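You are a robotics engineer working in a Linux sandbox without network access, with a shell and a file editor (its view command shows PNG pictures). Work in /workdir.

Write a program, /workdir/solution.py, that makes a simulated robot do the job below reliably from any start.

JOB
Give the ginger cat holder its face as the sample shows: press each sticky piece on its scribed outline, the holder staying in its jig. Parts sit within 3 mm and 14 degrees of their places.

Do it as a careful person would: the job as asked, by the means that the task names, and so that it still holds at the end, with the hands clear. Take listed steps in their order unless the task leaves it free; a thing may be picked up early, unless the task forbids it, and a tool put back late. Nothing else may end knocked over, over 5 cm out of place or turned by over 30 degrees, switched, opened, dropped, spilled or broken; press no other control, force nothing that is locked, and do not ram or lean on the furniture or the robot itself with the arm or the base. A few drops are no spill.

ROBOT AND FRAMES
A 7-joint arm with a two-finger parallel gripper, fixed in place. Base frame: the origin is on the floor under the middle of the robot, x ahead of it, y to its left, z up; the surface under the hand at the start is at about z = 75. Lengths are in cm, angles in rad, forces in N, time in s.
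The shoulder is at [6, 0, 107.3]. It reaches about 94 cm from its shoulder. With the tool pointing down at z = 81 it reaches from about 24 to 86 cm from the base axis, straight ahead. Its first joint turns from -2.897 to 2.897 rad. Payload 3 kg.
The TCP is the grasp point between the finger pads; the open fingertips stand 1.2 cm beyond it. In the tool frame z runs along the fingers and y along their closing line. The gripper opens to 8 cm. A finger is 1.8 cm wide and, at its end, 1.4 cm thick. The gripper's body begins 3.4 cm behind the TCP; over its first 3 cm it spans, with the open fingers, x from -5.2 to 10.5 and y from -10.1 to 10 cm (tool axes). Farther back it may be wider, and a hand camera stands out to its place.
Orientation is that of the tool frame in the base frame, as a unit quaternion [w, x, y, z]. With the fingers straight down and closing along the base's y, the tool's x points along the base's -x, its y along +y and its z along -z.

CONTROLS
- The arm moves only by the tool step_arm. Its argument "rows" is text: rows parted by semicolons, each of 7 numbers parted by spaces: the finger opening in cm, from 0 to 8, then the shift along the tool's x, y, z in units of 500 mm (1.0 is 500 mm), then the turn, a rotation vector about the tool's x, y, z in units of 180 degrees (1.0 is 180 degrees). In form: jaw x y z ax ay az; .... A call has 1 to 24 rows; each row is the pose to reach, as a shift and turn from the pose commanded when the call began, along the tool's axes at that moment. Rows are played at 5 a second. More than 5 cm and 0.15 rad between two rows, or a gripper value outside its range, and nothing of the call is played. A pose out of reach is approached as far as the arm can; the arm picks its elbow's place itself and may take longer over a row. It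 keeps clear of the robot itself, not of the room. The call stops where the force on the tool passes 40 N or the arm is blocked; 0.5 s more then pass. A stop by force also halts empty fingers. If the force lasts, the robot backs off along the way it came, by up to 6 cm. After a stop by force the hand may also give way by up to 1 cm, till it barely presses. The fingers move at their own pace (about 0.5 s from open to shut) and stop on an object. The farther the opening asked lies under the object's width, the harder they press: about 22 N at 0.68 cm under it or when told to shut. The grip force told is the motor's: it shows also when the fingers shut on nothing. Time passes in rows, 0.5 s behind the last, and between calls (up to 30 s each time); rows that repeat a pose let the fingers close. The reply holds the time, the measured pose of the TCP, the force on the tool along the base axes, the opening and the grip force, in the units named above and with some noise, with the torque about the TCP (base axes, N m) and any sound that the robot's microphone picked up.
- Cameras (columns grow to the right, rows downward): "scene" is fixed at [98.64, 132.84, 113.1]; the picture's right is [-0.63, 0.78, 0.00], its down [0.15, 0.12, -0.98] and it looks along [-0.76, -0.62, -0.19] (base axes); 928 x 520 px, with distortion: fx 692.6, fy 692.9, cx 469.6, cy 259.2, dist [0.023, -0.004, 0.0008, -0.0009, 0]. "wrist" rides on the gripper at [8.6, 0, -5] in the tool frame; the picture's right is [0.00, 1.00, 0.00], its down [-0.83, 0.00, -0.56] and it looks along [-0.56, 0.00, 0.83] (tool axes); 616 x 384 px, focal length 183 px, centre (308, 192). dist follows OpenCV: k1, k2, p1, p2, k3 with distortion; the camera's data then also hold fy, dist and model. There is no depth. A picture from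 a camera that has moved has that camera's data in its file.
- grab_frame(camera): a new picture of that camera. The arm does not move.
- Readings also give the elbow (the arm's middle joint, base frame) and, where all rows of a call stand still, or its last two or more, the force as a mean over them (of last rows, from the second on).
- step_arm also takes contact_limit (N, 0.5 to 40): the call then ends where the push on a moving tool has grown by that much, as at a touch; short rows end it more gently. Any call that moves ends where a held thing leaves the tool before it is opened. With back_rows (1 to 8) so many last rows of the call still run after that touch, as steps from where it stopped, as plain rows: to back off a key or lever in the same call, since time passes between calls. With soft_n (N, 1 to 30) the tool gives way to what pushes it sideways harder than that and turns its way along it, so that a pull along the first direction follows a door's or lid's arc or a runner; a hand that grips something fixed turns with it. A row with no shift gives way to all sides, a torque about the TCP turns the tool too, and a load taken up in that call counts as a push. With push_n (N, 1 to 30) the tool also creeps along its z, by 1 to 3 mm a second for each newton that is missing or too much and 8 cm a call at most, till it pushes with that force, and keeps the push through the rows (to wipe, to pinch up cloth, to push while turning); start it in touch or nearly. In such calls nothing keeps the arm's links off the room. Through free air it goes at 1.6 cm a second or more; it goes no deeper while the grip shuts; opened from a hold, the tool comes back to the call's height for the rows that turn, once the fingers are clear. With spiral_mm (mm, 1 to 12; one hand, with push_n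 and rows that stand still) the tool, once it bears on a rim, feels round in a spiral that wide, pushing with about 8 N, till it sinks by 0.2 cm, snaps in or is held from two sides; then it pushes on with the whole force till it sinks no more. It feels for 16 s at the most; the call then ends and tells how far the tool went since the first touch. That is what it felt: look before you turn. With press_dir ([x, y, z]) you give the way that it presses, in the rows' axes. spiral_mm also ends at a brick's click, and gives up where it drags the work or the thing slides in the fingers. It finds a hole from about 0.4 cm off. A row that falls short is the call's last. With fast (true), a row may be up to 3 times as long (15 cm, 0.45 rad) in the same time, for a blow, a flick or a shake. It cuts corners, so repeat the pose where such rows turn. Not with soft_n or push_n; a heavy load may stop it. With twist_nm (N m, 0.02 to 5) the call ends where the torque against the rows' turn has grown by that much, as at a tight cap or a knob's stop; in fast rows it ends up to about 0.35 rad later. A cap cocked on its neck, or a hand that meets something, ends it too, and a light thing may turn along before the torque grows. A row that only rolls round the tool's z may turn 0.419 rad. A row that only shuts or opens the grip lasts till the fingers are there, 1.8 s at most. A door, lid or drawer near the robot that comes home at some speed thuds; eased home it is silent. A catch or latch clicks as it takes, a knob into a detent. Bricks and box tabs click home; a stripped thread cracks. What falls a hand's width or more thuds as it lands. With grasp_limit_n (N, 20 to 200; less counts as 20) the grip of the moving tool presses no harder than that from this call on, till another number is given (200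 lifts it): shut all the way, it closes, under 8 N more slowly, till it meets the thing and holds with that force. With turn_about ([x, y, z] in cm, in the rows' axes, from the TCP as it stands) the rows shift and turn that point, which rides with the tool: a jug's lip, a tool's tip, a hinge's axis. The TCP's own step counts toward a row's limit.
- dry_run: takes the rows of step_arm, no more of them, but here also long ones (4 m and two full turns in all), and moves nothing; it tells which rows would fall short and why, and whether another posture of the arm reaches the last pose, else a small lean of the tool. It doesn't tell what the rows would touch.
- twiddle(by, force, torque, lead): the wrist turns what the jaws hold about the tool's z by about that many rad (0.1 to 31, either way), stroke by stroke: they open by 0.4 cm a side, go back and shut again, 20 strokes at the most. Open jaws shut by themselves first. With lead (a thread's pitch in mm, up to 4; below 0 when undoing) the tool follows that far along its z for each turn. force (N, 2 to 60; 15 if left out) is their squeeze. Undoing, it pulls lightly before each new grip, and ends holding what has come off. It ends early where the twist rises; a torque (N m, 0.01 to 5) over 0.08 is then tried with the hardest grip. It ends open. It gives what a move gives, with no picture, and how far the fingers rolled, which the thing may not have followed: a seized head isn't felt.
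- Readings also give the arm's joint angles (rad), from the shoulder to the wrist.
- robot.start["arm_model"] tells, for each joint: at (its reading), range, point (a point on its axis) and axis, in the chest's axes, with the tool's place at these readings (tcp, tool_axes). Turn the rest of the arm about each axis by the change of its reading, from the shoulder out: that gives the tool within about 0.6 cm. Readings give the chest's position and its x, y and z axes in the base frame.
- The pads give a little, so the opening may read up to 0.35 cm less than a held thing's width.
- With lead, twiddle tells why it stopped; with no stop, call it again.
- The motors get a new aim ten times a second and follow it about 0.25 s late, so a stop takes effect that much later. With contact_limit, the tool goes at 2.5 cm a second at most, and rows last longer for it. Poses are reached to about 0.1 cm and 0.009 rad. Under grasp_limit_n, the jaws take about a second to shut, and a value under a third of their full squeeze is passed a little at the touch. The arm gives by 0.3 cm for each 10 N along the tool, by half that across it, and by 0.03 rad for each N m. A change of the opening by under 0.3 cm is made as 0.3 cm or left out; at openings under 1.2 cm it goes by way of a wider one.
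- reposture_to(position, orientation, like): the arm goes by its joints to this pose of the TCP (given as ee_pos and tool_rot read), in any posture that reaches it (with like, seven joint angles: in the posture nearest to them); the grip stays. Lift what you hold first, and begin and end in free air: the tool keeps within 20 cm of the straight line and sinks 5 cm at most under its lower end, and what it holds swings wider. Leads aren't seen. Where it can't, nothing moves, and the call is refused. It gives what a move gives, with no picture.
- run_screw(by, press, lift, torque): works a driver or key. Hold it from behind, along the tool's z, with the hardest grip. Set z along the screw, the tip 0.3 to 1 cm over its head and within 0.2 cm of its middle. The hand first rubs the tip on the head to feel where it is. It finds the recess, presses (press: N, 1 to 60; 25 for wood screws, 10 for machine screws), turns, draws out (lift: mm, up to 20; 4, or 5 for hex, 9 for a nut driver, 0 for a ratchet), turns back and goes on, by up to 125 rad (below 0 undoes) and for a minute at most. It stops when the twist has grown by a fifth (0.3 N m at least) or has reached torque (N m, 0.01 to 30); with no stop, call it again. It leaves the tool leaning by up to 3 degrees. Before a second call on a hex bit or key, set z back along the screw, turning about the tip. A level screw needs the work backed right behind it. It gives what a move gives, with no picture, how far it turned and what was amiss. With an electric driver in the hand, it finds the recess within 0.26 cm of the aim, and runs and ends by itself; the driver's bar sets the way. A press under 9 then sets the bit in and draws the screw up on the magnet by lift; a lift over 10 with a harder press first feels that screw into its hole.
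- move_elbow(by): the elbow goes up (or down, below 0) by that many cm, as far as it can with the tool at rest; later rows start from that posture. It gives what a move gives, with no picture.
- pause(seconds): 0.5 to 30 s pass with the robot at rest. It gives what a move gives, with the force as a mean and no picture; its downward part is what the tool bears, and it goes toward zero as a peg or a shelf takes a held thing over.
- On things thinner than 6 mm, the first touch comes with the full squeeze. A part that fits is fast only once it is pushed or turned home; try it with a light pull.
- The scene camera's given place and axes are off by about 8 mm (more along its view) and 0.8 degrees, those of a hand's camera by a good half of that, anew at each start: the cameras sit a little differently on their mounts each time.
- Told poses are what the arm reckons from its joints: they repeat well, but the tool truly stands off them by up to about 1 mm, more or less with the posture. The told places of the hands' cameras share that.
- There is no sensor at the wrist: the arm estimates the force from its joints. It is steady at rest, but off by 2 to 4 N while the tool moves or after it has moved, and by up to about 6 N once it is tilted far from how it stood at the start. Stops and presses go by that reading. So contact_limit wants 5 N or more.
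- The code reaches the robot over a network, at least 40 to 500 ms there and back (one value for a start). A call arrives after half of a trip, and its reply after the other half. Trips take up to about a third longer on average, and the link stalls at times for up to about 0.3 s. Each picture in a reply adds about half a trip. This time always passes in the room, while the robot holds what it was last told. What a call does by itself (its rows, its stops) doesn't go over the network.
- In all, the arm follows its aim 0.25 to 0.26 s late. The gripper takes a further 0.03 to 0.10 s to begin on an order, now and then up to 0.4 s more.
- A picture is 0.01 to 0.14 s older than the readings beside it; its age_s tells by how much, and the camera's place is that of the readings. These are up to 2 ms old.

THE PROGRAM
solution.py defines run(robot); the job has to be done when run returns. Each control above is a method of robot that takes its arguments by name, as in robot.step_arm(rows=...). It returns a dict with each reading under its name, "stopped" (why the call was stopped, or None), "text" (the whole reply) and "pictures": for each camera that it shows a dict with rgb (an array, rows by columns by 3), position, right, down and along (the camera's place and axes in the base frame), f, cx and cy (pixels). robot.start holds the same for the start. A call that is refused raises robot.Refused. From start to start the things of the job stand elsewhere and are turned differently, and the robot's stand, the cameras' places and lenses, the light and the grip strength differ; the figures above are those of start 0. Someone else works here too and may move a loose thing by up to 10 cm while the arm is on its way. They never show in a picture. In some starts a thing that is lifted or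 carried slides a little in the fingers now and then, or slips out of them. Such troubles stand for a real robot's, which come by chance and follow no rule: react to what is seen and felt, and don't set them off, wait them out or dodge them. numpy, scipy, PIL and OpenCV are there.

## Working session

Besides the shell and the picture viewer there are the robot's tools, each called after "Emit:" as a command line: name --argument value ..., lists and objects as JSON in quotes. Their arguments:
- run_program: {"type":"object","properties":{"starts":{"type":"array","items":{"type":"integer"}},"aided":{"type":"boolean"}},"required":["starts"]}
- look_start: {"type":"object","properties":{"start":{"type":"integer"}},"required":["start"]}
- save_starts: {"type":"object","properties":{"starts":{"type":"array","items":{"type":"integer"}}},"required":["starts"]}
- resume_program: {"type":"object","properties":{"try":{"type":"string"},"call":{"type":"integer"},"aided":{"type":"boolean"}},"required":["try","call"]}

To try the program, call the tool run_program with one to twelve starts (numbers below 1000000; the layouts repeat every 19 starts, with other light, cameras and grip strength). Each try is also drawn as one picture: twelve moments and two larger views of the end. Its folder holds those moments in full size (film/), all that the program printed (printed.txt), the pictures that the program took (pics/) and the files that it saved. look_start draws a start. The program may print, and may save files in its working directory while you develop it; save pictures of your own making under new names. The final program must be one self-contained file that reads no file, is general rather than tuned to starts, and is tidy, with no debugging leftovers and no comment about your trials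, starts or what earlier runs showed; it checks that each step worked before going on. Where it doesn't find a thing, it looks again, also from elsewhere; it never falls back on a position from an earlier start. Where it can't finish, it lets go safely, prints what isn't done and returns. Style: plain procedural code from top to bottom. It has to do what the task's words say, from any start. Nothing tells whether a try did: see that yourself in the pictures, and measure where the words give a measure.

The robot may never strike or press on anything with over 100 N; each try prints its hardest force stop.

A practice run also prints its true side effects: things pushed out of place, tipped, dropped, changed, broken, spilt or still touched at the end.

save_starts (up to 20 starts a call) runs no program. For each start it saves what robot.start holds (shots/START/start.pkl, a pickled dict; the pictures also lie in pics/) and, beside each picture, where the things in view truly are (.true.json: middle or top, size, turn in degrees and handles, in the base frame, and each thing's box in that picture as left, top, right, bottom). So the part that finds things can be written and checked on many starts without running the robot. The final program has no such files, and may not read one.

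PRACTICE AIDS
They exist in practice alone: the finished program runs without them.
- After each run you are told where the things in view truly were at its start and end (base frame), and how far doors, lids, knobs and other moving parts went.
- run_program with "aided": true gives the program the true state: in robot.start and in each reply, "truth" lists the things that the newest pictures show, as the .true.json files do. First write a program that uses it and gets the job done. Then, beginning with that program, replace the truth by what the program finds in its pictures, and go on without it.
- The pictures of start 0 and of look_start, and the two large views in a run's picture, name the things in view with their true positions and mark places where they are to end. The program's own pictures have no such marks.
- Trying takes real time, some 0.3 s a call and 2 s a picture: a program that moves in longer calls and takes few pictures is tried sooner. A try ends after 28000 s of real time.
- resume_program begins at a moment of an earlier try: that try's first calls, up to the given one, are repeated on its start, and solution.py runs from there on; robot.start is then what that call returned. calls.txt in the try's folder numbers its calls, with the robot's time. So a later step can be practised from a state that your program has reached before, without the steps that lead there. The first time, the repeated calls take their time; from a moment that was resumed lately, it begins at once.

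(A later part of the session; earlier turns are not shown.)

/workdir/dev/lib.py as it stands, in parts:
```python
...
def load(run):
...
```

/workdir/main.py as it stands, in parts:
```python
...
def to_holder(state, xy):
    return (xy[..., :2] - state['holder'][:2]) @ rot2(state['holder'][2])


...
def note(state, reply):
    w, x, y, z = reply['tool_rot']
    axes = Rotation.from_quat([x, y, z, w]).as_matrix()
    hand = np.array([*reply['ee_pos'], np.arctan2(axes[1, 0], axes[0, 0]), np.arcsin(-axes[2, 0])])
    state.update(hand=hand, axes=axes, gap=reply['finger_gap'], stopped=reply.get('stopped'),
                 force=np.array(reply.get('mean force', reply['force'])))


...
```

```bash
cd /workdir && python3 - <<'E'
import pickle
D=pickle.load(open('runs/018_start15/log.pkl','rb'))
e=[e for e in D['log'] if 'truth' in e['reply']]
print(len(e), len(D['log']))
print(e[3]['n'], e[3]['name'])
t=e[3]['reply']['truth']
print(type(t))
for k in (t if isinstance(t,list) else t.items()): print(str(k)[:400])
E
```

```text
619 619
4 step_arm
<class 'list'>
{'name': 'nose patch', 'centre': [18.3, 65.9, 76.6], 'size': [1.2, 1.0, 0.3], 'yaw': -5.0, 'tilt': 0, 'foot_top_z': [76.4, 76.7]}
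{'name': 'eye patch', 'centre': [14.8, 66.3, 76.6], 'size': [1.3, 1.3, 0.3], 'yaw': -5.0, 'tilt': 0, 'foot_top_z': [76.4, 76.7]}
{'name': 'eye patch', 'centre': [21.9, 65.7, 76.6], 'size': [1.3, 1.3, 0.3], 'yaw': -5.0, 'tilt': 0, 'foot_top_z': [76.4, 76.7]}
{'name': 'ear patch', 'centre': [16.2, 61.6, 76.6], 'size': [1.7, 1.4, 0.3], 'yaw': -5.0, 'tilt': 0, 'foot_top_z': [76.4, 76.7]}
{'name': 'ear patch', 'centre': [21.0, 61.2, 76.6], 'size': [1.7, 1.4, 0.3], 'yaw': -5.0, 'tilt': 0, 'foot_top_z': [76.4, 76.7]}
{'name': 'cream whisker', 'centre': [13.9, 56.1, 76.6], 'size': [2.8, 0.5, 0.3], 'yaw': 85.0, 'tilt': 0, 'foot_top_z': [76.4, 76.7]}
{'name': 'cream whisker', 'centre': [17.5, 55.8, 76.6], 'size': [2.8, 0.5, 0.3], 'yaw': 85.0, 'tilt': 0, 'foot_top_z': [76.4, 76.7]}
{'name': 'cream whisker', 'centre': [21.1, 55.5, 76.6], 'size': [2.8, 0.5, 0.3], 'yaw': 85.0, 'tilt': 0, 'foot_top_z': [76.4, 76.7]}
{'name': 'cream whisker', 'centre': [24.7, 55.2, 76.6], 'size': [2.8, 0.5, 0.3], 'yaw': 85.0, 'tilt': 0, 'foot_top_z': [76.4, 76.7]}
{'name': 'ginger cat holder', 'centre': [2.2, 55.9, 76.0], 'size': [10.4, 8.5, 0.4], 'yaw': 0.0, 'tilt': 0, 'foot_top_z': [75.8, 76.2]}
{'name': 'steel jig plate', 'centre': [2.2, 56.0, 75.5], 'size': [12.4, 10.8, 1.1], 'yaw': 0.0, 'tilt': 0, 'foot_top_z': [75.0, 76.1]}
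{'name': 'patch rest', 'centre': [19.7, 60.3, 75.7], 'size': [14.6, 15.8, 1.4], 'yaw': -5.0, 'tilt': 0, 'foot_top_z': [75.0, 76.4]}
{'name': 'leather patch', 'centre': [5.4, 68.7, 75.6], 'size': [6.2, 8.8, 0.1], 'yaw': -165.0, 'tilt': 0, 'foot_top_z': [75.5, 75.6]}
{'name': 'leather patch', 'centre': [5.5, 68.7, 75.4], 'size': [6.2, 8.8, 0.1], 'yaw': -164.0, 'tilt': 0, 'foot_top_z': [75.4, 75.5]}
{'name': 'leather patch', 'centre': [5.5, 68.7, 75.2], 'size': [6.2, 8.8, 0.1], 'yaw': -163.0, 'tilt': 0, 'foot_top_z': [75.1, 75.2]}
{'name': 'leather patch', 'centre': [5.1, 68.8, 75.3], 'size': [6.2, 8.8, 0.1], 'yaw': -166.0, 'tilt': 0, 'foot_top_z': [75.2, 75.4]}
```

```bash
cd /workdir && for r in 12 17 18 2; do echo == $r; cat runs/018_start$r/printed.txt | cut -c1-250; done; sed -n 48,53p runs/018_start12/calls.txt | cut -c1-400; python3 - <<'E'
import pickle
for r,n in ((12,50),(17,118),(18,371),(2,507)):
    D=pickle.load(open('runs/018_start%d/log.pkl'%r,'rb'))
    e=D['log'][n-1]; print(r,e['reply']['text'][:900].replace('\n',' | ')); print(e['args'])
E
```

```text
== 12
STOP 50 stopped in row 4: the force on the tool passed its limit at 
Not done: upper right whisker
wall 875 {'search_pieces': 32, 'measure_piece': 32, 'pick': 15, 'lay': 3, 'press': 8, 'track_holder': 0}
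errors 0.11 0.22 0.02 0.15 0.10 0.26 0.09 0.11
== 17
STOP 118 stopped in row 2: the force on the tool passed its limit at 
DEV real time cap
wall 1824 {'search_pieces': 4, 'measure_piece': 16, 'pick': 15, 'lay': 3, 'press': 4, 'track_holder': 1}
errors 0.31 0.40 0.44 0.20
== 18
STOP 293 stopped in row 8: the held thing left the tool; the commande
STOP 336 stopped in row 1: the held thing left the tool; the commande
STOP 371 stopped in row 15: the force on the tool passed its limit at
Stopped: the arm was stopped on its way
Not done: nose, upper right whisker
wall 1109 {'search_pieces': 26, 'measure_piece': 22, 'pick': 19, 'lay': 4, 'press': 7, 'track_holder': 0}
errors 0.37 0.06 0.20 0.33 0.25 0.13 0.01
== 2
STOP 72 stopped in row 8: the held thing left the tool; the commande
STOP 507 stopped in row 2: the force on the tool passed its limit at 
Not done: right ear, right eye, upper right whisker
wall 1507 {'search_pieces': 71, 'measure_piece': 35, 'pick': 27, 'lay': 7, 'press': 6, 'track_holder': 0}
errors 0.33 0.13 0.18 0.16 0.21 0.33
48 71.6 s step_arm
49 71.7 s grab_frame
50 73.3 s step_arm
51 74.9 s step_arm
52 76.7 s step_arm
53 76.7 s grab_frame
12 clock: 73.3 | ee_pos: [15.46, 56.67, 77.78] | tool_rot: [-0.001, 0.991, -0.131, 0.002] | force: [-0.3, -0.9, 1.7] | moment: [0.05, -0.05, 0.11] | finger_gap: 0.97 | grasp_force: 0.0 | joint angles: [0.829, 0.684, 0.546, 2.065, -0.665, 0.569, -1.028] | elbow: [20.0, 21.6, 127.3] | joints allow a turn about the tool's z of: [4.189, -2.793] | chest position: [0.01, -0.04, 107.3] | chest axes: [[1.0, 0.0, 0.0001], [0.0, 1.0, 0.0003], [-0.0001, -0.0003, 1.0]] | stops so far: 1, the hardest at 40 N | stopped in row 4: the force on the tool passed its limit at 40 N (the readings are from after the stop); the commanded pose is now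 the measured one
{'rows': '0.999946 0.000545 0.000486 0.002848 -0.000166 -0.000421 -0.000309;0.999946 0.001091 0.000973 0.005696 -0.000165 -0.000842 -0.000617;0.999946 0.001636 0.001459 0.008545 -0.000165 -0.001263 -0.000926;0.999946 0.001636 0.001459 0.008545 -0.000165 -0.001263 -0.000926', 'contact_limit': 6}
17 clock: 199.2 | ee_pos: [25.82, 54.27, 76.82] | tool_rot: [0.001, 0.725, -0.689, 0.0] | force: [-1.4, 0.2, 0.8] | moment: [-0.09, -0.19, -0.13] | finger_gap: 0.8 | grasp_force: 0.1 | joint angles: [0.899, 0.641, 0.295, 2.068, -0.377, 0.487, -0.143] | elbow: [19.8, 21.21, 127.89] | joints allow a turn about the tool's z of: [3.142, -3.84] | chest position: [0.01, -0.0, 107.3] | chest axes: [[1.0, 0.0, 0.0], [0.0, 1.0, 0.0], [0.0, 0.0, 1.0]] | stops so far: 1, the hardest at 40 N | stopped in row 2: the force on the tool passed its limit at 40 N (the readings are from after the stop); the commanded pose is now the measured one
{'rows': '1.150000 0.000000 0.000000 0.000000 0.000900 0.000000 -0.000000;1.150000 0.000000 0.000000 0.000000 0.000900 0.000000 -0.000000;1.150000 0.000000 0.000000 0.000000 0.000900 0.000000 -0.000000'}
18 clock: 535.6 | ee_pos: [0.02, 64.27, 81.39] | tool_rot: [0.003, 1.0, 0.0, 0.0] | force: [0.3, -0.7, 2.1] | moment: [-0.05, 0.31, -0.16] | finger_gap: 1.43 | grasp_force: 0.1 | joint angles: [1.063, 0.801, 0.661, 1.789, -0.665, 0.796, -1.079] | elbow: [14.79, 26.29, 124.61] | joints allow a turn about the tool's z of: [4.014, -2.793] | chest position: [0.0, -0.01, 107.3] | chest axes: [[1.0, 0.0, 0.0], [0.0, 1.0, 0.0001], [0.0, -0.0001, 1.0]] | stops so far: 1, the hardest at 40 N | stopped in row 15: the force on the tool passed its limit at 40 N (the readings are from after the stop); the commanded pose is now the measured one
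{'rows': '1.450000 -0.000299 0.000291 -0.052198 0.001775 -0.000000 0.000000;1.450000 0.005922 0.022381 -0.052111 0.001548 0.000266 -0.040808;1.450000 0.012144 0.044471 -0.052023 0.001336 0.000530 -0.081617;1.450000 0.018366 0.066560 -0.051936 0.001139 0.000792 -0.122425;1.450000 0.024588 0.088650 -0.051848 0.000956 0.001050 -0.163234;1.450000 0.030810 0.110740 -0.051761 0.000787 0.001304 -0.204042;1.450000 0.037032 0.132829 -0.051673 0.000633 0.001550 -0.244851;1.450000 0.043253 0.154919 -0.051586 0.000494 0.001789 -0.285660;1.450000 0.049475 0.177009 -0.051498 0.000368 0.002019 -0.326469;1.450000 0.055697 0.199098 -0.051411 0.000257 0.002238 -0.367278;1.450000 0.061919 0.221188 -0.051323 0.000159 0.002445 -0.408087;1.450000 0.068141 0.243278 -0.051236 0.000076 0.002638 -0.448896;1.450000 0.074363 0.265368 -0.051148 0.000006 0.002816 -0.489705;1.450000 0.074652 0.265087 -0.000750 0.000006 0.002816 -0.489705;1.450000 0.074652 0.265087 -0.000750 0.000006 0.002816 -0.489705'}
2 clock: 909.8 | ee_pos: [7.22, 70.23, 77.46] | tool_rot: [0.004, -0.282, 0.96, -0.001] | force: [-0.6, -1.4, -0.1] | moment: [0.25, -0.5, -0.14] | finger_gap: 0.0 | grasp_force: 0.1 | joint angles: [1.306, 0.909, 0.298, 1.518, -0.351, 0.766, 1.18] | elbow: [11.51, 29.41, 120.52] | joints allow a turn about the tool's z of: [1.396, -5.061] | chest position: [-0.01, -0.0, 107.3] | chest axes: [[1.0, 0.0, 0.0], [0.0, 1.0, 0.0], [0.0, 0.0, 1.0]] | stops so far: 1, the hardest at 40 N | stopped in row 2: the force on the tool passed its limit at 40 N (the readings are from after the stop); the commanded pose is now the measured one
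{'rows': '0.000000 0.000000 0.000000 0.000000 -0.001326 0.000000 0.000000;0.000000 0.000000 0.000000 0.000000 -0.001326 0.000000 0.000000;0.000000 0.000000 0.000000 0.000000 -0.001326 0.000000 0.000000'}
```

```bash
cd /workdir && cat > dev/moved.py <<'E'
import sys,pickle,numpy as np
sys.path.insert(0,'/workdir'); import main as M
np.set_printoptions(precision=2,suppress=True,linewidth=200)
for run in sys.argv[1:]:
    D=pickle.load(open('/workdir/runs/%s/log.pkl'%run,'rb')); last={}
    print('==',run)
    for e in D['log']:
        for t in e['reply'].get('truth',[]):
            if 'easel' in t['name'] or 'rest' in t['name'] or 'jig' in t['name']:
                k=t['name']; v=np.r_[t['centre'],t['yaw']]
                if k in last and np.abs(v-last[k][0]).max()>0.15: print(k,'moved between',last[k][1],e['n'],v-last[k][0])
                if e['name']=='grab_frame' or k not in last: last[k]=(v,e['n'])
E
python3 dev/moved.py 018_start{15,17,2,12,18,1,7,13,14,16}
```

```text
== 018_start15
== 018_start17
patch rest moved between 111 133 [-0.2  0.   0.   0. ]
== 018_start2
== 018_start12
patch rest moved between 168 172 [ 0.  -0.1  0.   1. ]
patch rest moved between 168 173 [ 0.  -0.1  0.   1. ]
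patch rest moved between 168 174 [ 0.  -0.1  0.   1. ]
patch rest moved between 168 179 [ 0.  -0.1  0.   1. ]
patch rest moved between 187 190 [ 0.  0.  0. -1.]
patch rest moved between 187 191 [ 0.  0.  0. -1.]
patch rest moved between 187 204 [ 0.  0.  0. -1.]
patch rest moved between 187 205 [ 0.  0.  0. -1.]
== 018_start18
steel jig plate moved between 143 148 [0. 0. 0. 1.]
steel jig plate moved between 143 149 [0. 0. 0. 1.]
steel jig plate moved between 143 150 [0. 0. 0. 1.]
steel jig plate moved between 143 155 [0. 0. 0. 1.]
steel jig plate moved between 143 156 [0. 0. 0. 1.]
steel jig plate moved between 278 282 [ 0.  0.  0. -1.]
steel jig plate moved between 278 283 [ 0.  0.  0. -1.]
steel jig plate moved between 278 284 [ 0.  0.  0. -1.]
patch rest moved between 288 291 [0. 0. 0. 1.]
patch rest moved between 288 292 [0. 0. 0. 1.]
patch rest moved between 288 293 [0. 0. 0. 1.]
patch rest moved between 288 296 [0. 0. 0. 1.]
patch rest moved between 288 297 [0. 0. 0. 1.]
patch rest moved between 297 316 [ 0.  0.  0. -1.]
patch rest moved between 331 334 [ 0.  0.  0. -1.]
patch rest moved between 331 335 [ 0.  0.  0. -1.]
patch rest moved between 331 336 [ 0.  0.  0. -1.]
patch rest moved between 331 337 [ 0.  0.  0. -1.]
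patch rest moved between 331 338 [ 0.  0.  0. -1.]
== 018_start1
== 018_start7
patch rest moved between 23 29 [ 0.1  0.1  0.  -1. ]
patch rest moved between 23 30 [ 0.1  0.1  0.  -1. ]
patch rest moved between 23 35 [ 0.1  0.1  0.  -1. ]
patch rest moved between 23 36 [ 0.1  0.1  0.  -1. ]
== 018_start13
== 018_start14
== 018_start16
```

```bash
cd /workdir && python3 - <<'E'
import pickle,numpy as np,sys
sys.path.insert(0,'.'); import main as M
np.set_printoptions(precision=2,suppress=True,linewidth=200)
for r in (15,17,2,12,18,1):
    D=pickle.load(open('runs/018_start%d/log.pkl'%r,'rb')); last=None
    names=set(t['name'] for e in D['log'] for t in e['reply'].get('truth',[]))
    if r==15: print(names)
    print('==',r)
    for e in D['log']:
        if e['name']!='grab_frame': continue
        for t in e['reply'].get('truth',[]):
            if 'sample' in t['name']:
                v=np.r_[t['centre'],t['yaw']]
                if last is None: print(t['name'],e['n'],v,t['size'], M.to_holder(D['st'],v))
                elif np.abs(v-last[0]).max()>.15: print(' moved between',last[1],e['n'],v-last[0])
                last=(v,e['n'])
E
```

```text
{'sample', 'ear patch', 'nose patch', 'brown whisker', 'folded faux leather', 'pencil', 'patch rest', 'folded leather liner sheet', 'faux leather sheet', 'eye patch', 'leather thread caddy', 'thread spool', 'steel jig plate', 'brown cat holder', 'ginger cat holder', 'double-sided tape roll', 'cream whisker', 'leather patch', 'memo pad', 'pattern sheet'}
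== 15
sample 3 [-11.2  55.1  79.9   0. ] [11.0, 8.3, 9.9] [-13.37  -0.85]
 moved between 15 37 [-0.3  0.   0.   1. ]
 moved between 548 572 [ 0.4  1.8  0.  12. ]
== 17
sample 3 [ 4.  53.3 79.9  0. ] [11.0, 8.3, 9.9] [-13.22  -2.35]
 moved between 155 160 [0.  0.1 0.  1. ]
== 2
sample 3 [-11.2  65.2  79.9   0. ] [11.0, 8.3, 9.9] [-13.49  -0.65]
 moved between 189 197 [-0.9 -0.2  0.   2. ]
== 12
sample 3 [ 3.8 55.1 79.9  0. ] [11.0, 8.3, 9.9] [-13.5   -0.84]
 moved between 254 258 [-1.  -0.2  0.   2. ]
== 18
sample 1 [-6.2 60.2 79.9  0. ] [11.0, 8.3, 9.9] [-13.27  -0.59]
== 1
sample 3 [-11.2  65.2  79.9   0. ] [11.0, 8.3, 9.9] [-13.42  -0.85]
 moved between 253 255 [-0.3  0.   0.   1. ]
```

```bash
cd /workdir && echo 15; python3 dev/calls.py 018_start15 15 37; python3 dev/calls.py 018_start15 548 572; grep -E "^(54|55|56|57)[0-9]" runs/018_start15/trace.txt | cut -c1-160; echo 12;  python3 dev/calls.py 018_start12 252 260; echo 2; python3 dev/calls.py 018_start2 187 198; grep -E "^(18|19)[0-9]" runs/018_start2/trace.txt | cut -c1-160
```

```text
15
15 pic
16 r3 x0.6 [ 0.11  0.03  2.28] -0 jaw 0.00 0.00 F [ 2  2  0] 
17 r7 x1.0 [ 0.91 -0.06  0.33] -0 jaw 0.00 0.00 F [ 1  1  0] 
18 r20 x1.6 [ 0.88 -0.04  0.04] -0 jaw 0.00 0.00 F [ 1  1  2] STOP
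19 r2 x1.0 [ 0.94  0.01  1.96] -0 jaw 0.00 0.00 F [ 2  1  0] 
20 r14 x1.0 [ 12.00   3.86   9.03] -90 jaw 8.00 7.98 F [ 0 -1 -1] 
21 pic
22 r3 x0.7 [ 17.93   3.85   8.95] -90 jaw 8.00 7.98 F [-1  1  0] 
23 pic
24 r13 x0.8 [ 12.59   5.53   3.29] -3 jaw 2.39 2.37 F [ 2  0  0] 
25 pic
26 r5 x1.5 [ 19.09   5.13   1.05] -5 jaw 2.39 2.37 F [ 2  0  0] 
27 r4 x1.0 [ 19.10   5.31   0.10] -5 jaw 2.39 2.37 F [ 1  1  2] 
28 r3 x1.2 [ 19.09   5.29   0.11] -5 jaw 1.09 1.31 F [ 1  0  2] 
29 r2 x1.2 [ 19.15   5.28   1.35] -5 jaw 1.09 1.31 F [ 1  0  0] 
30 r10 x1.7 [-3.67  2.75  1.37] 14 jaw 1.09 2.30 F [ 2  0 -1] 
31 r3 x0.8 [-3.67  2.83  1.43] 14 jaw 1.09 1.10 F [ 2  0 -1] 
32 r18 x0.8 [-0.00  6.88  8.97] -90 jaw 8.00 7.98 F [ 1  0 -1] 
33 pic
34 r3 x0.7 [ 6.06  6.93  8.96] -90 jaw 8.00 7.98 F [ 0  1  0] 
35 pic
36 r14 x0.7 [-5.57  3.58  3.25] 2 jaw 2.39 2.35 F [ 2  1  2] 
37 pic
548 pic
549 r14 x0.9 [ 12.12   3.79   8.94] -90 jaw 8.00 8.00 F [ 0  2  0] 
550 pic
551 r3 x0.8 [ 18.02   3.85   9.03] -90 jaw 8.00 8.00 F [-1  2  0] 
552 pic
553 r5 x0.8 [ 11.90  14.86   8.95] -90 jaw 8.00 8.00 F [ 1  3 -2] 
554 pic
555 r3 x0.7 [ 17.90  14.02   9.01] -90 jaw 8.00 8.00 F [ 1  1 -2] 
556 pic
557 r7 x0.9 [  1.79  21.30   3.34] -62 jaw 1.45 1.50 F [ 0  1  1] 
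558 pic
559 r11 x0.9 [11.97 -7.16  8.96] -90 jaw 8.00 7.96 F [ 1  3  0] 
560 pic
561 r3 x0.8 [18.04 -7.20  9.03] -90 jaw 8.00 7.96 F [-1  2  0] 
562 pic
563 r8 x0.8 [-0.09  3.91  8.98] -90 jaw 8.00 7.96 F [ 0  1  1] 
564 pic
565 r3 x0.9 [ 6.06  3.86  9.02] -90 jaw 8.00 7.96 F [ 1  1  1] 
566 pic
567 r7 x0.8 [ 24.00   3.81   8.98] -90 jaw 8.00 7.96 F [ 0  2 -1] 
568 pic
569 r3 x1.1 [ 30.04   3.85   9.02] -90 jaw 8.00 7.96 F [ 2  1  0] 
570 pic
571 r11 x1.1 [-0.11 -8.12  8.98] -90 jaw 8.00 7.96 F [ 1  2 -2] 
572 pic
540 814.9 measure_piece upper right whisker [  6.07  -2.26  75.73 -89.26]
540 814.9 next_piece 0:0.23 1:0.22 2:0.07 3:0.35 4:0.34 6:0.28 7:0.20
540 814.9 plan_transfer (array([0. , 0. , 0.4, 0. ]), 0, False)
544 822.1 pick None gap 1.17
546 823.5 measure_piece upper right whisker None
548 827.3 measure_piece upper right whisker [-2.85 -2.71 75.74 14.25]
552 832.3 search_pieces (15 0) ear:[ 0.6  3.9 75.8] nose: eye: whisker:[ 9.3  1.  75.3]
556 836.6 search_pieces (15 11) ear:[ 0.6  3.9 75.8] nose: eye: whisker:[ 4.2 30.9 75.2]
558 839.8 measure_piece upper right whisker None
562 844.2 search_pieces (15 -11) ear:[ 0.6  3.9 75.8] nose: eye: whisker:
566 848.9 search_pieces (3 0) ear:[ 0.6  3.9 75.8] nose: eye: whisker:[ 9.3  1.  75.2]
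570 853.2 search_pieces (27 0) ear:[ 0.6  3.9 75.8] nose: eye: whisker:
574 858.4 search_pieces (2 -12) ear:[ 0.6  3.9 75.8] nose: eye: whisker:[ 21.7 -22.7  75.3]
576 862.8 measure_piece upper right whisker None
12
252 pic
253 r8 x0.9 [-0.08  3.82  9.00] -90 jaw 8.00 7.99 F [ 0 -1 -1] 
254 pic
255 r3 x0.9 [ 6.12  3.82  8.96] -90 jaw 8.00 7.99 F [-2  2  0] 
256 pic
257 r13 x1.1 [-6.25  3.32  3.24] -1 jaw 1.45 1.48 F [-1  0  1] 
258 pic
259 r14 x1.2 [ 23.97   3.79   8.76] -90 jaw 8.00 7.99 F [-2  1  1] 
260 pic
2
187 r3 x1.3 [ 0.87 -1.36  0.10] -0 jaw 1.36 1.32 F [ 0  0  0] 
188 r6 x0.8 [ 0.93 -1.38  1.63] -0 jaw 1.36 1.32 F [ 0  0 -1] 
189 pic
190 r5 x0.8 [ 0.79 -1.23  0.80] -0 jaw 0.00 0.00 F [ 1 -1  0] 
191 r3 x0.9 [ 0.84 -1.11  0.43] 0 jaw 0.00 0.00 F [ 0 -2 -2] 
192 r16 x1.5 [ 0.77 -1.24  0.27] -0 jaw 0.00 0.00 F [ 1 -1 15] 
193 r8 x1.4 [ 0.86 -1.22  2.39] -0 jaw 0.00 0.00 F [ 0 -2 -2] 
194 r14 x0.8 [-0.08  5.16  6.74] -90 jaw 8.00 8.00 F [ 1 -3 -3] 
195 pic
196 r13 x0.7 [-7.01  3.84  4.26] 2 jaw 2.39 2.35 F [ 1 -2  0] 
197 pic
198 r21 x0.8 [-0.87  3.39  0.95] -122 jaw 2.18 2.35 F [ 0 -1  0] 
182 335.2 pick [0.  0.  0.9 0. ] gap 0.93
189 344.9 piece_as_laid [-0.05  0.07] 0 H[ 2.24 65.84 -0.7 ]
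193 355.4 press [ 0.06 -0.23 15.01] 
193 355.4 mount_piece nose True lim 0.67
197 363.3 measure_piece right ear [-0.82  3.86 75.79  0.33]
197 363.3 next_piece 0:0.39 1:0.21 2:0.22 3:0.22 4:0.16
197 363.3 plan_transfer (array([-122.56,    0.  ,    0.4 ,    0.  ]), 0, True)
```

```bash
cd /workdir && cat runs/018_start17/trace.txt | cut -c1-170 | sed -n 20,90p
```

```text
 61 104.4 next_piece 0:0.27
 61 104.4 plan_transfer (array([315.02,   0.  ,   0.88,   0.  ]), 0, False)
 65 112.9 pick None gap 1.94
 67 114.9 measure_piece left eye [ 9.82  7.15 75.07 -4.87]
 67 114.9 next_piece 0:0.27
 67 114.9 plan_transfer (array([315.02,   0.  ,   1.35,   0.  ]), 0, False)
 71 123.3 pick None gap 1.94
 71 123.3 mount_piece left eye False lim 0.67
 77 132.2 measure_piece left eye [ 9.81  7.13 75.07 -4.88]
 77 132.2 next_piece 0:0.22
 77 132.2 plan_transfer (array([330.02,   0.  ,   0.4 ,   0.  ]), 0, False)
 81 140.5 pick None gap 2.01
 83 142.1 measure_piece left eye [20.01  8.35 76.41 -4.88]
 83 142.1 next_piece 0:0.22
 86 147.3 pick [-15.     0.     0.8    0.03] gap 1.22
 93 157.4 piece_as_laid [-0.09  0.09] 0 H[17.19 55.9  -0.13]
 97 167.2 press [ 0.03 -0.47 18.16] 
 97 167.2 mount_piece left eye True lim 0.73
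101 172.7 measure_piece lower left whisker [ 12.2   -1.35  76.41 -93.65]
101 172.7 next_piece 0:0.26 1:0.37
104 178.0 pick [ 0.    0.    0.89 -0.05] gap 0.34
107 DROP lower left whisker row 1 hand [ 7.96 -1.78]
107 182.4 lay LOST
111 186.6 search_pieces (11 -1) ear:[14.4  3.9 76.4] nose:[16.5  8.5 76.5] eye:[ 9.8  7.1 75.1] whisker:[15.8 -1.6 76.5] [19.4 -1.8 76.6] [23.  -2.1 76.6] [ 16.2 -10.5  7
113 189.3 measure_piece lower left whisker [  8.63  -1.7   75.18 -86.97]
113 189.3 next_piece 0:0.26 1:0.37
113 189.3 plan_transfer (array([0.  , 0.  , 0.88, 0.  ]), 0, False)
STOP 118 stopped in row 2: the force on the tool passed its limit at 40 N (the readings are from af
119 200.8 pick None gap 1.22
121 202.6 measure_piece lower left whisker [  8.63  -1.71  75.18 -87.  ]
121 202.6 next_piece 0:0.26 1:0.37
121 202.6 plan_transfer (array([0.  , 0.  , 1.35, 0.  ]), 0, False)
127 214.6 pick None gap 1.22
129 216.4 measure_piece lower left whisker [  8.62  -1.71  75.18 -86.84]
129 216.4 next_piece 0:0.26 1:0.37
129 216.4 plan_transfer (array([0. , 0. , 0.4, 0. ]), 0, False)
135 228.2 pick None gap 1.22
135 228.2 mount_piece lower left whisker False lim 0.67
141 238.4 measure_piece lower left whisker [  8.61  -1.72  75.18 -86.55]
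141 238.4 next_piece 0:0.30 1:0.40
141 238.4 plan_transfer (array([0.  , 0.  , 2.15, 0.  ]), 0, False)
147 250.0 pick None gap 1.22
149 252.0 measure_piece lower left whisker [ 16.    -1.49  76.41 -93.8 ]
149 252.0 next_piece 0:0.30 1:0.40
152 257.3 pick [ 0.    0.    0.87 -0.06] gap 0.34
160 269.4 piece_as_laid [0.   0.11] 0 H[17.15 55.9  -0.14]
164 279.2 press [-1.13  0.68 18.68] 
164 279.2 mount_piece lower left whisker True lim 0.73
168 286.0 measure_piece upper left whisker [ 19.66  -1.65  76.41 -93.75]
168 286.0 next_piece 0:0.29 1:0.39 2:0.37
171 291.3 pick [ 0.   20.   -0.83  0.01] gap 0.34
178 301.8 piece_as_laid [-0.03  0.04] 2 H[17.15 55.88  0.55]
182 311.8 press [-0.78 -0.01 21.81] 
182 311.8 mount_piece upper left whisker True lim 0.67
186 319.0 measure_piece nose [16.77  8.53 76.41 -4.34]
186 319.0 next_piece 0:0.31 1:0.40 2:0.44 3:0.20
189 324.3 pick [0.   0.   0.89 0.01] gap 0.99
192 DROP nose row 5 hand [ 0.05 -1.37]
192 329.2 lay LOST
196 334.9 search_pieces (3 0) ear:[14.5  3.8 76.4] nose:[ 4.1  1.3 76.3] eye:[10.   7.  75.1] whisker:[23.  -2.4 76.6] [ 16.  -10.7  77. ] [ 4.5  6.8 74.8] [ 3.5  3.6 76.
198 337.5 measure_piece nose [ 4.13  1.32 76.21 -2.68]
198 337.5 next_piece 0:0.31 1:0.40 2:0.44 3:0.20
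198 337.5 plan_transfer (array([360.03,  20.  ,   0.35,   0.  ]), 0, False)
204 350.8 track_holder FAILED
204 350.8 comes_free STUCK
```

```bash
cd /workdir && cat > dev/fails.py <<'E'
import sys,pickle,numpy as np,re
sys.path.insert(0,'/workdir'); import main as M
np.set_printoptions(precision=2,suppress=True,linewidth=200,floatmode='fixed',sign=' ')
for run in sys.argv[1:]:
    D=pickle.load(open('runs/%s/log.pkl'%run,'rb')); L=D['log']; T=open('runs/%s/trace.txt'%run).read().split('\n')
    print('=====',run); meas=None; plan=''
    for l in T:
        if 'measure_piece' in l: meas=l; plan=''
        if 'plan_transfer' in l: plan=re.sub(r'\s+',' ',l.split('plan_transfer')[1])
        if ' pick ' in l and (plan or 'None' in l):
            n=int(l.split()[0]); n0=int(meas.split()[0])
            rep=L[n0-1]['reply']; s=dict(L[n0-1]['st'])
            m=re.search(r'\[(.*)\]',meas); 
            if not m: continue
            p=np.array(m.group(1).split(),float)
            tr=[(np.r_[M.to_holder(s,np.array(t['centre'])),t['foot_top_z'][0],t['yaw'],t['tilt']],t['name']) for t in rep.get('truth',[]) if 'patch' in t['name'] or 'whisker' in t['name']]
            tr=min(tr,key=lambda a:np.linalg.norm(a[0][:2]-p[:2]))
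            out=[]
            for e in L[max(n0,n-7):n]:
                if e['name']!='step_arm': continue
                s=dict(e['st']); M.note(s,e['reply']); ed=s['hand'][:3]+s['axes']@M.EDGE
                out.append('%.2f%s/%.2f'%(ed[2],'S' if e['reply']['stopped'] else '',s['gap']))
            print(n,'FAIL' if 'None' in l else 'ok  ',tr[1][:7],p,'true',tr[0],plan.replace('array','').replace('.,',','),' '.join(out))
E
python3 dev/fails.py 018_start{12,1,15,16,17} | cut -c1-260
```

```text
===== 018_start12
95 FAIL cream w [ 14.25  -0.96  75.79 -81.37] true [14.27 -0.92 75.60 99.00  0.00]  (([ 0. , 0. , -1.05, 0. ]), 0, True) 77.31/1.19 76.57/1.19 76.42S/1.19 77.73/1.19
101 FAIL cream w [ 14.25  -0.97  75.79 -81.29] true [14.27 -0.92 75.60 99.00  0.00]  (([0. , 0. , 2.6, 0. ]), 0, True) 77.26/1.19 76.56/1.19 76.42S/1.15 77.69/1.19
107 FAIL cream w [ 14.25  -0.99  75.79 -81.42] true [14.27 -0.92 75.60 99.00  0.00]  (([0. , 0. , 2.6, 0. ]), 0, True) 77.26/1.19 76.59/1.19 76.41S/1.15 77.70/1.19
118 FAIL cream w [ 14.23  -0.98  75.79 -81.31] true [14.27 -0.91 75.60 99.00  0.00]  (([ 0. , 0. , -1.05, 0. ]), 0, True) 77.27/1.19 76.54/1.19 76.59/1.19 76.40S/1.19 77.77/1.19
123 ok   cream w [ 19.62  -0.90  76.46 -90.50] true [19.67 -0.89 76.40 89.00  0.00]  (([ 0. , 20. , -1.05, 0. ]), 0, False) 77.47/1.48 76.44/1.48 76.45/0.32
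172 ok   ear pat [12.54  4.31 75.66 -2.62] true [12.52  4.49 75.60 -3.00  0.00]  (([0. , 0. , 0.88, 0. ]), 0, False) 77.27/2.09 76.40/2.09 75.61S/2.09 75.60/1.30
221 ok   cream w [  14.61   -2.51   75.82 -127.62] true [14.63 -2.52 75.60 52.00  0.00]  (([0. , 0. , 2.6, 0. ]), 0, False) 77.19/1.12 76.67/1.12 75.63S/1.12 75.63/0.32
===== 018_start1
82 ok   cream w [ 16.60  -1.86  76.46 -86.80] true [16.60 -1.93 76.40 93.00  0.00]  (([ 0. , 20. , -1.05, 0. ]), 0, False) 77.46/1.49 76.47/1.49 76.46/0.36
115 ok   nose pa [  2.18   0.02  76.26   0.89] true [ 2.21 -0.16 76.20  1.00  0.00]  (([0. , 0. , 0.88, 0. ]), 0, False) 77.25/1.42 76.67/1.42 76.26S/1.42 76.26/0.99 76.99/0.96
203 FAIL cream w [  17.97   -1.59   75.75 -107.66] true [17.95 -1.62 75.60 72.00  0.00]  (([ 0. , 0. , -0.85, 0. ]), 0, False) 77.24/1.16 76.55/1.16 76.43S/1.16 77.73/1.16
209 FAIL cream w [  17.95   -1.58   75.75 -107.66] true [17.95 -1.62 75.60 72.00  0.00]  (([ 0. , 0. , -0.4, 0. ]), 0, False) 77.32/1.16 76.50/1.16 76.42S/1.16 77.72/1.16
216 FAIL cream w [  17.95   -1.56   75.75 -107.63] true [17.95 -1.62 75.60 72.00  0.00]  (([180.01, 0. , 2.15, 0. ]), 0, False) 78.78/1.16 77.22/1.16 76.54/1.16 76.42S/1.16 77.75/1.16
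228 FAIL cream w [  17.97   -1.61   75.75 -107.54] true [17.95 -1.66 75.60 72.00  0.00]  (([180.01, 0. , 2.6 , 0. ]), 0, False) 78.66/1.16 77.38/1.16 76.52/1.16 76.42S/1.16 77.75/1.16
299 FAIL cream w [  6.11  -0.83  75.37 -89.93] true [  2.86  -2.85  76.20 166.00   0.00]  (([180.01, 0. , -0.85, 0. ]), 3.141592653589793, False) 78.78/1.19 77.23/1.19 76.49S/1.19 77.70/1.19
===== 018_start15
43 FAIL ear pat [  0.70   3.82  75.82   4.46] true [  0.75   4.03  75.80   5.00   0.00]  (([-122.56, 0. , 0.4 , 0. ]), 0, True) 77.23/2.35 76.62/2.35 76.22S/2.07 76.22/1.15 76.24/2.16 77.75/2.16
51 FAIL ear pat [  0.69   3.81  75.82   4.02] true [  0.75   4.03  75.80   5.00   0.00]  (([57.45, 0. , 1.35, 0. ]), 0, True) 77.23/2.16 76.61/2.16 76.22S/2.16 76.22/1.15 76.21/2.16 77.70/2.16
59 FAIL ear pat [  0.68   3.80  75.82   4.18] true [  0.75   4.03  75.80   5.00   0.00]  (([-122.56, 0. , 0.88, 0. ]), 0, True) 77.24/2.16 76.56/2.16 76.22S/2.16 76.22/1.15 76.23/2.16 77.69/2.16
71 FAIL ear pat [  0.66   3.74  75.82   4.64] true [  0.71   3.96  75.80   5.00   0.00]  (([-122.56, 0. , 0.4 , 0. ]), 0, True) 77.25/2.35 76.61/2.35 76.22S/2.07 76.22/1.15 76.22/2.16 77.75/2.16
130 FAIL cream w [  9.24   0.81  75.19 -87.99] true [  9.25   0.84  75.00  93.00   0.00]  (([ 0. , 0. , -0.85, 0. ]), 3.141592653589793, False) 77.19/1.17 75.93/1.17 75.59S/1.17 75.59/0.00 75.59/1.20 77.77/1.20
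139 FAIL cream w [  9.23   0.84  75.19 -87.23] true [  9.25   0.84  75.00  93.00   0.00]  (([180.01, 0. , 2.6 , 0. ]), 3.141592653589793, False) 78.75/1.20 77.29/1.20 75.96/1.20 75.61S/1.20 75.61/0.00 75.61/1.20 77.71/1.20
148 FAIL cream w [  9.24   0.85  75.19 -88.02] true [  9.25   0.84  75.00  93.00   0.00]  (([ 0. , 0. , -0.4, 0. ]), 3.141592653589793, False) 77.26/1.20 75.95/1.20 75.60S/1.20 75.60/0.00 75.61/1.20 77.65/1.20
161 FAIL cream w [  9.20   0.83  75.19 -88.35] true [  9.22   0.83  75.00  93.00   0.00]  (([180.01, 0. , 2.15, 0. ]), 3.141592653589793, False) 78.69/1.20 77.23/1.20 76.01/1.20 75.63S/1.20 75.62/0.00 75.63/1.20 77.70/1.20
200 ok   cream w [  3.64  -0.97  76.24 -33.65] true [  3.65  -0.96  76.20 146.00   0.00]  (([ 0. , 20. , -0.85, 0. ]), 0, False) 77.20/0.87 76.73/0.87 76.25S/0.87 76.25/0.37 76.97/0.37
397 ok   cream w [ 15.32  -2.18  75.82 -52.27] true [ 15.33  -2.07  75.60 128.00   0.00]  (([0. , 0. , 0.88, 0. ]), 0, False) 77.23/1.15 76.62/1.15 75.59S/1.15 75.59/0.35
418 FAIL ear pat [  4.22   7.00  74.84 -88.63] true [  0.63   4.05  75.80   5.00   0.00]  (([ 0. , 0. , -0.85, 0. ]), 0, False) 77.26/1.13 75.60/1.13 75.60S/1.13 77.74/1.13
425 FAIL ear pat [  4.24   7.00  74.84 -88.69] true [  0.63   4.05  75.80   5.00   0.00]  (([180.01, 0. , 2.6 , 0. ]), 0, False) 78.79/1.13 77.24/1.13 75.67/1.13 75.64S/1.13 77.66/1.13
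434 FAIL ear pat [  4.22   7.00  74.84 -87.92] true [  0.63   4.05  75.80   5.00   0.00]  (([0. , 0. , 0.88, 0. ]), 0, True) 77.24/1.13 75.64/1.13 75.02S/1.13 75.04/0.00 75.04/1.20 77.69/1.20
443 FAIL ear pat [  4.22   7.02  74.84 -88.15] true [  0.63   4.05  75.80   5.00   0.00]  (([180.01, 0. , 0.88, 0. ]), 0, True) 78.71/1.20 77.22/1.20 75.66/1.20 75.02S/1.20 75.02/0.00 75.02/1.20 77.71/1.20
461 FAIL cream w [  5.99   0.47  75.13 -90.57] true [  9.14   0.96  75.00  93.00   0.00]  (([ 0. , 0. , -0.85, 0. ]), 0, False) 77.27/1.10 76.23S/1.10 77.71/1.10
486 FAIL cream w [  6.02  -2.15  74.85 -89.98] true [  2.75  -2.76  76.20 166.00   0.00]  (([ 0. , 0. , -0.85, 0. ]), 0, False) 77.27/1.20 76.23S/1.20 77.71/1.20
492 FAIL cream w [  6.00  -1.98  74.85 -89.94] true [  2.75  -2.76  76.20 166.00   0.00]  (([180.01, 0. , -0.85, 0. ]), 3.141592653589793, False) 78.72/1.20 77.22/1.20 76.47S/1.20 77.70/1.20
498 FAIL cream w [  6.01  -1.37  74.85 -90.48] true [  2.75  -2.76  76.20 166.00   0.00]  (([ 0. , 0. , -0.85, 0. ]), 0, False) 77.19/1.20 76.24S/1.20 77.72/1.20
535 FAIL cream w [  6.05   0.22  75.71 -90.16] true [  9.20   0.97  75.00  93.00   0.00]  (([180.01, 0. , -0.85, 0. ]), 3.141592653589793, False) 78.69/1.17 77.23/1.17 76.56/1.17 76.25S/1.17 77.73/1.17
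544 FAIL cream w [  6.07  -2.26  75.73 -89.26] true [  2.71  -2.76  76.20 166.00   0.00]  (([0. , 0. , 0.4, 0. ]), 0, False) 77.25/1.17 76.51/1.17 76.26S/1.17 77.71/1.17
===== 018_start16
41 FAIL ear pat [ 10.15   3.14  75.12 -33.93] true [ 10.31   3.32  75.00 -34.00   0.00]  (([0. , 0. , 0.88, 0. ]), 0, True) 77.31/2.10 75.90/2.10 75.63S/2.10 77.75/2.10
47 FAIL ear pat [ 10.15   3.15  75.12 -34.21] true [ 10.31   3.32  75.00 -34.00   0.00]  (([302.57, 0. , 0.88, 0. ]), 0, True) 77.37/2.10 75.89/2.10 75.64S/2.10 77.73/2.10
53 FAIL ear pat [ 10.14   3.15  75.12 -34.49] true [ 10.31   3.32  75.00 -34.00   0.00]  (([0. , 0. , 1.35, 0. ]), 0, True) 77.27/2.10 75.93/2.10 75.65S/2.10 77.76/2.10
63 FAIL ear pat [ 10.13   3.15  75.12 -34.53] true [ 10.28   3.32  75.00 -34.00   0.00]  (([0. , 0. , 0.4, 0. ]), 0, True) 77.26/2.06 75.93/2.06 75.65S/2.06 77.78/2.06
306 ok   eye pat [ 7.75  3.50 75.11 -4.98] true [  7.78   3.56  75.00   1.00   0.00]  (([15. , 0. , 0.88, 0. ]), 0, False) 77.34/1.97 75.93/1.97 75.93/1.97 75.03S/1.97 75.03/1.26
340 FAIL cream w [ 8.28 -2.52 75.83 -4.46] true [ 8.21 -2.52 75.00 -5.00 90.00]  (([0. , 0. , 0.88, 0. ]), 0, False) 77.30/1.13 76.58/1.13 75.19/1.13 75.20/1.13 77.78/1.13
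348 FAIL cream w [ 8.30 -2.52 75.83 -4.46] true [ 8.21 -2.52 75.00 -5.00 90.00]  (([180.01, 0. , 0.88, 0. ]), 3.141592653589793, False) 78.80/1.13 77.34/1.13 76.60/1.13 75.13/1.13 75.14/1.13 77.88/1.13
356 FAIL cream w [ 8.30 -2.53 75.83 -4.69] true [ 8.21 -2.52 75.00 -5.00 90.00]  (([0. , 0. , 1.35, 0. ]), 0, False) 77.31/1.13 76.59/1.13 75.22/1.13 75.13/1.13 77.75/1.13
367 FAIL cream w [ 8.27 -2.51 75.83 -4.72] true [ 8.19 -2.52 75.00 -5.00 90.00]  (([0. , 0. , 0.4, 0. ]), 0, False) 77.19/1.09 76.69/1.09 75.25/1.09 75.13/1.09 77.80/1.09
434 FAIL eye pat [-0.06  3.24 75.48 -0.31] true [-1.79  0.65 76.20 -3.00  0.00]  (([ 0. , 0. , -0.85, 0. ]), 0, False) 77.33/1.15 76.52/1.18 76.48/1.20 76.53S/1.13 77.58/1.15
440 FAIL eye pat [-0.06  3.26 75.48 -0.45] true [-1.79  0.65 76.20 -3.00  0.00]  (([0. , 0. , 0.88, 0. ]), 0, False) 77.29/1.15 76.28/1.15 76.26S/1.18 77.78/1.15
474 FAIL eye pat [  0.02   3.28  75.80   0.11] true [-1.75  0.66 76.20 -3.00  0.00]  (([0. , 0. , 0.4, 0. ]), 0, False) 77.28/1.09 76.63/1.09 76.26S/1.09 76.29/0.00 76.29/1.20 77.79/1.20
488 FAIL eye pat [  0.00   3.28  75.61   0.50] true [  1.75   0.78  76.20   6.00   0.00]  (([0. , 0. , 1.35, 0. ]), 3.141592653589793, False) 77.32/1.18 76.41/1.18 76.28S/1.18 77.74/1.18
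===== 018_start17
59 FAIL eye pat [ 9.81  7.13 75.07 -4.87] true [ 9.85  7.13 75.00 -2.00  0.00]  (([-15. , 0. , 0.88, 0. ]), 0, False) 77.19/1.94 75.86/1.94 75.58S/1.94 77.67/1.94
65 FAIL eye pat [ 9.83  7.13 75.07 -4.87] true [ 9.85  7.13 75.00 -2.00  0.00]  (([315.02, 0. , 0.88, 0. ]), 0, False) 77.26/1.94 75.82/1.94 75.59S/1.94 77.72/1.94
71 FAIL eye pat [ 9.82  7.15 75.07 -4.87] true [ 9.85  7.13 75.00 -2.00  0.00]  (([315.02, 0. , 1.35, 0. ]), 0, False) 77.22/1.94 75.87/1.94 75.62S/1.94 77.68/1.94
81 FAIL eye pat [ 9.81  7.13 75.07 -4.88] true [ 9.85  7.12 75.00 -2.00  0.00]  (([330.02, 0. , 0.4 , 0. ]), 0, False) 77.24/2.01 75.87/2.01 75.59S/2.01 77.68/2.01
119 FAIL cream w [  8.63  -1.70  75.18 -86.97] true [ 8.60 -1.68 75.00 93.00  0.00]  (([0. , 0. , 0.88, 0. ]), 0, False) 77.24/1.10 75.95/1.10 75.58S/1.10 75.58/0.00 75.60S/0.80 77.71/1.22
127 FAIL cream w [  8.63  -1.71  75.18 -87.00] true [ 8.60 -1.68 75.00 93.00  0.00]  (([0. , 0. , 1.35, 0. ]), 0, False) 77.21/1.22 75.96/1.22 75.60S/1.22 75.59/0.00 75.60/1.22 77.68/1.22
135 FAIL cream w [  8.62  -1.71  75.18 -86.84] true [ 8.60 -1.68 75.00 93.00  0.00]  (([0. , 0. , 0.4, 0. ]), 0, False) 77.22/1.22 76.05/1.22 75.60S/1.22 75.57/0.00 75.59/1.22 77.70/1.22
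147 FAIL cream w [  8.61  -1.72  75.18 -86.55] true [ 8.60 -1.69 75.00 93.00  0.00]  (([0. , 0. , 2.15, 0. ]), 0, False) 77.31/1.14 75.94/1.14 75.60S/1.14 75.60/0.00 75.60/1.22 77.74/1.22
```

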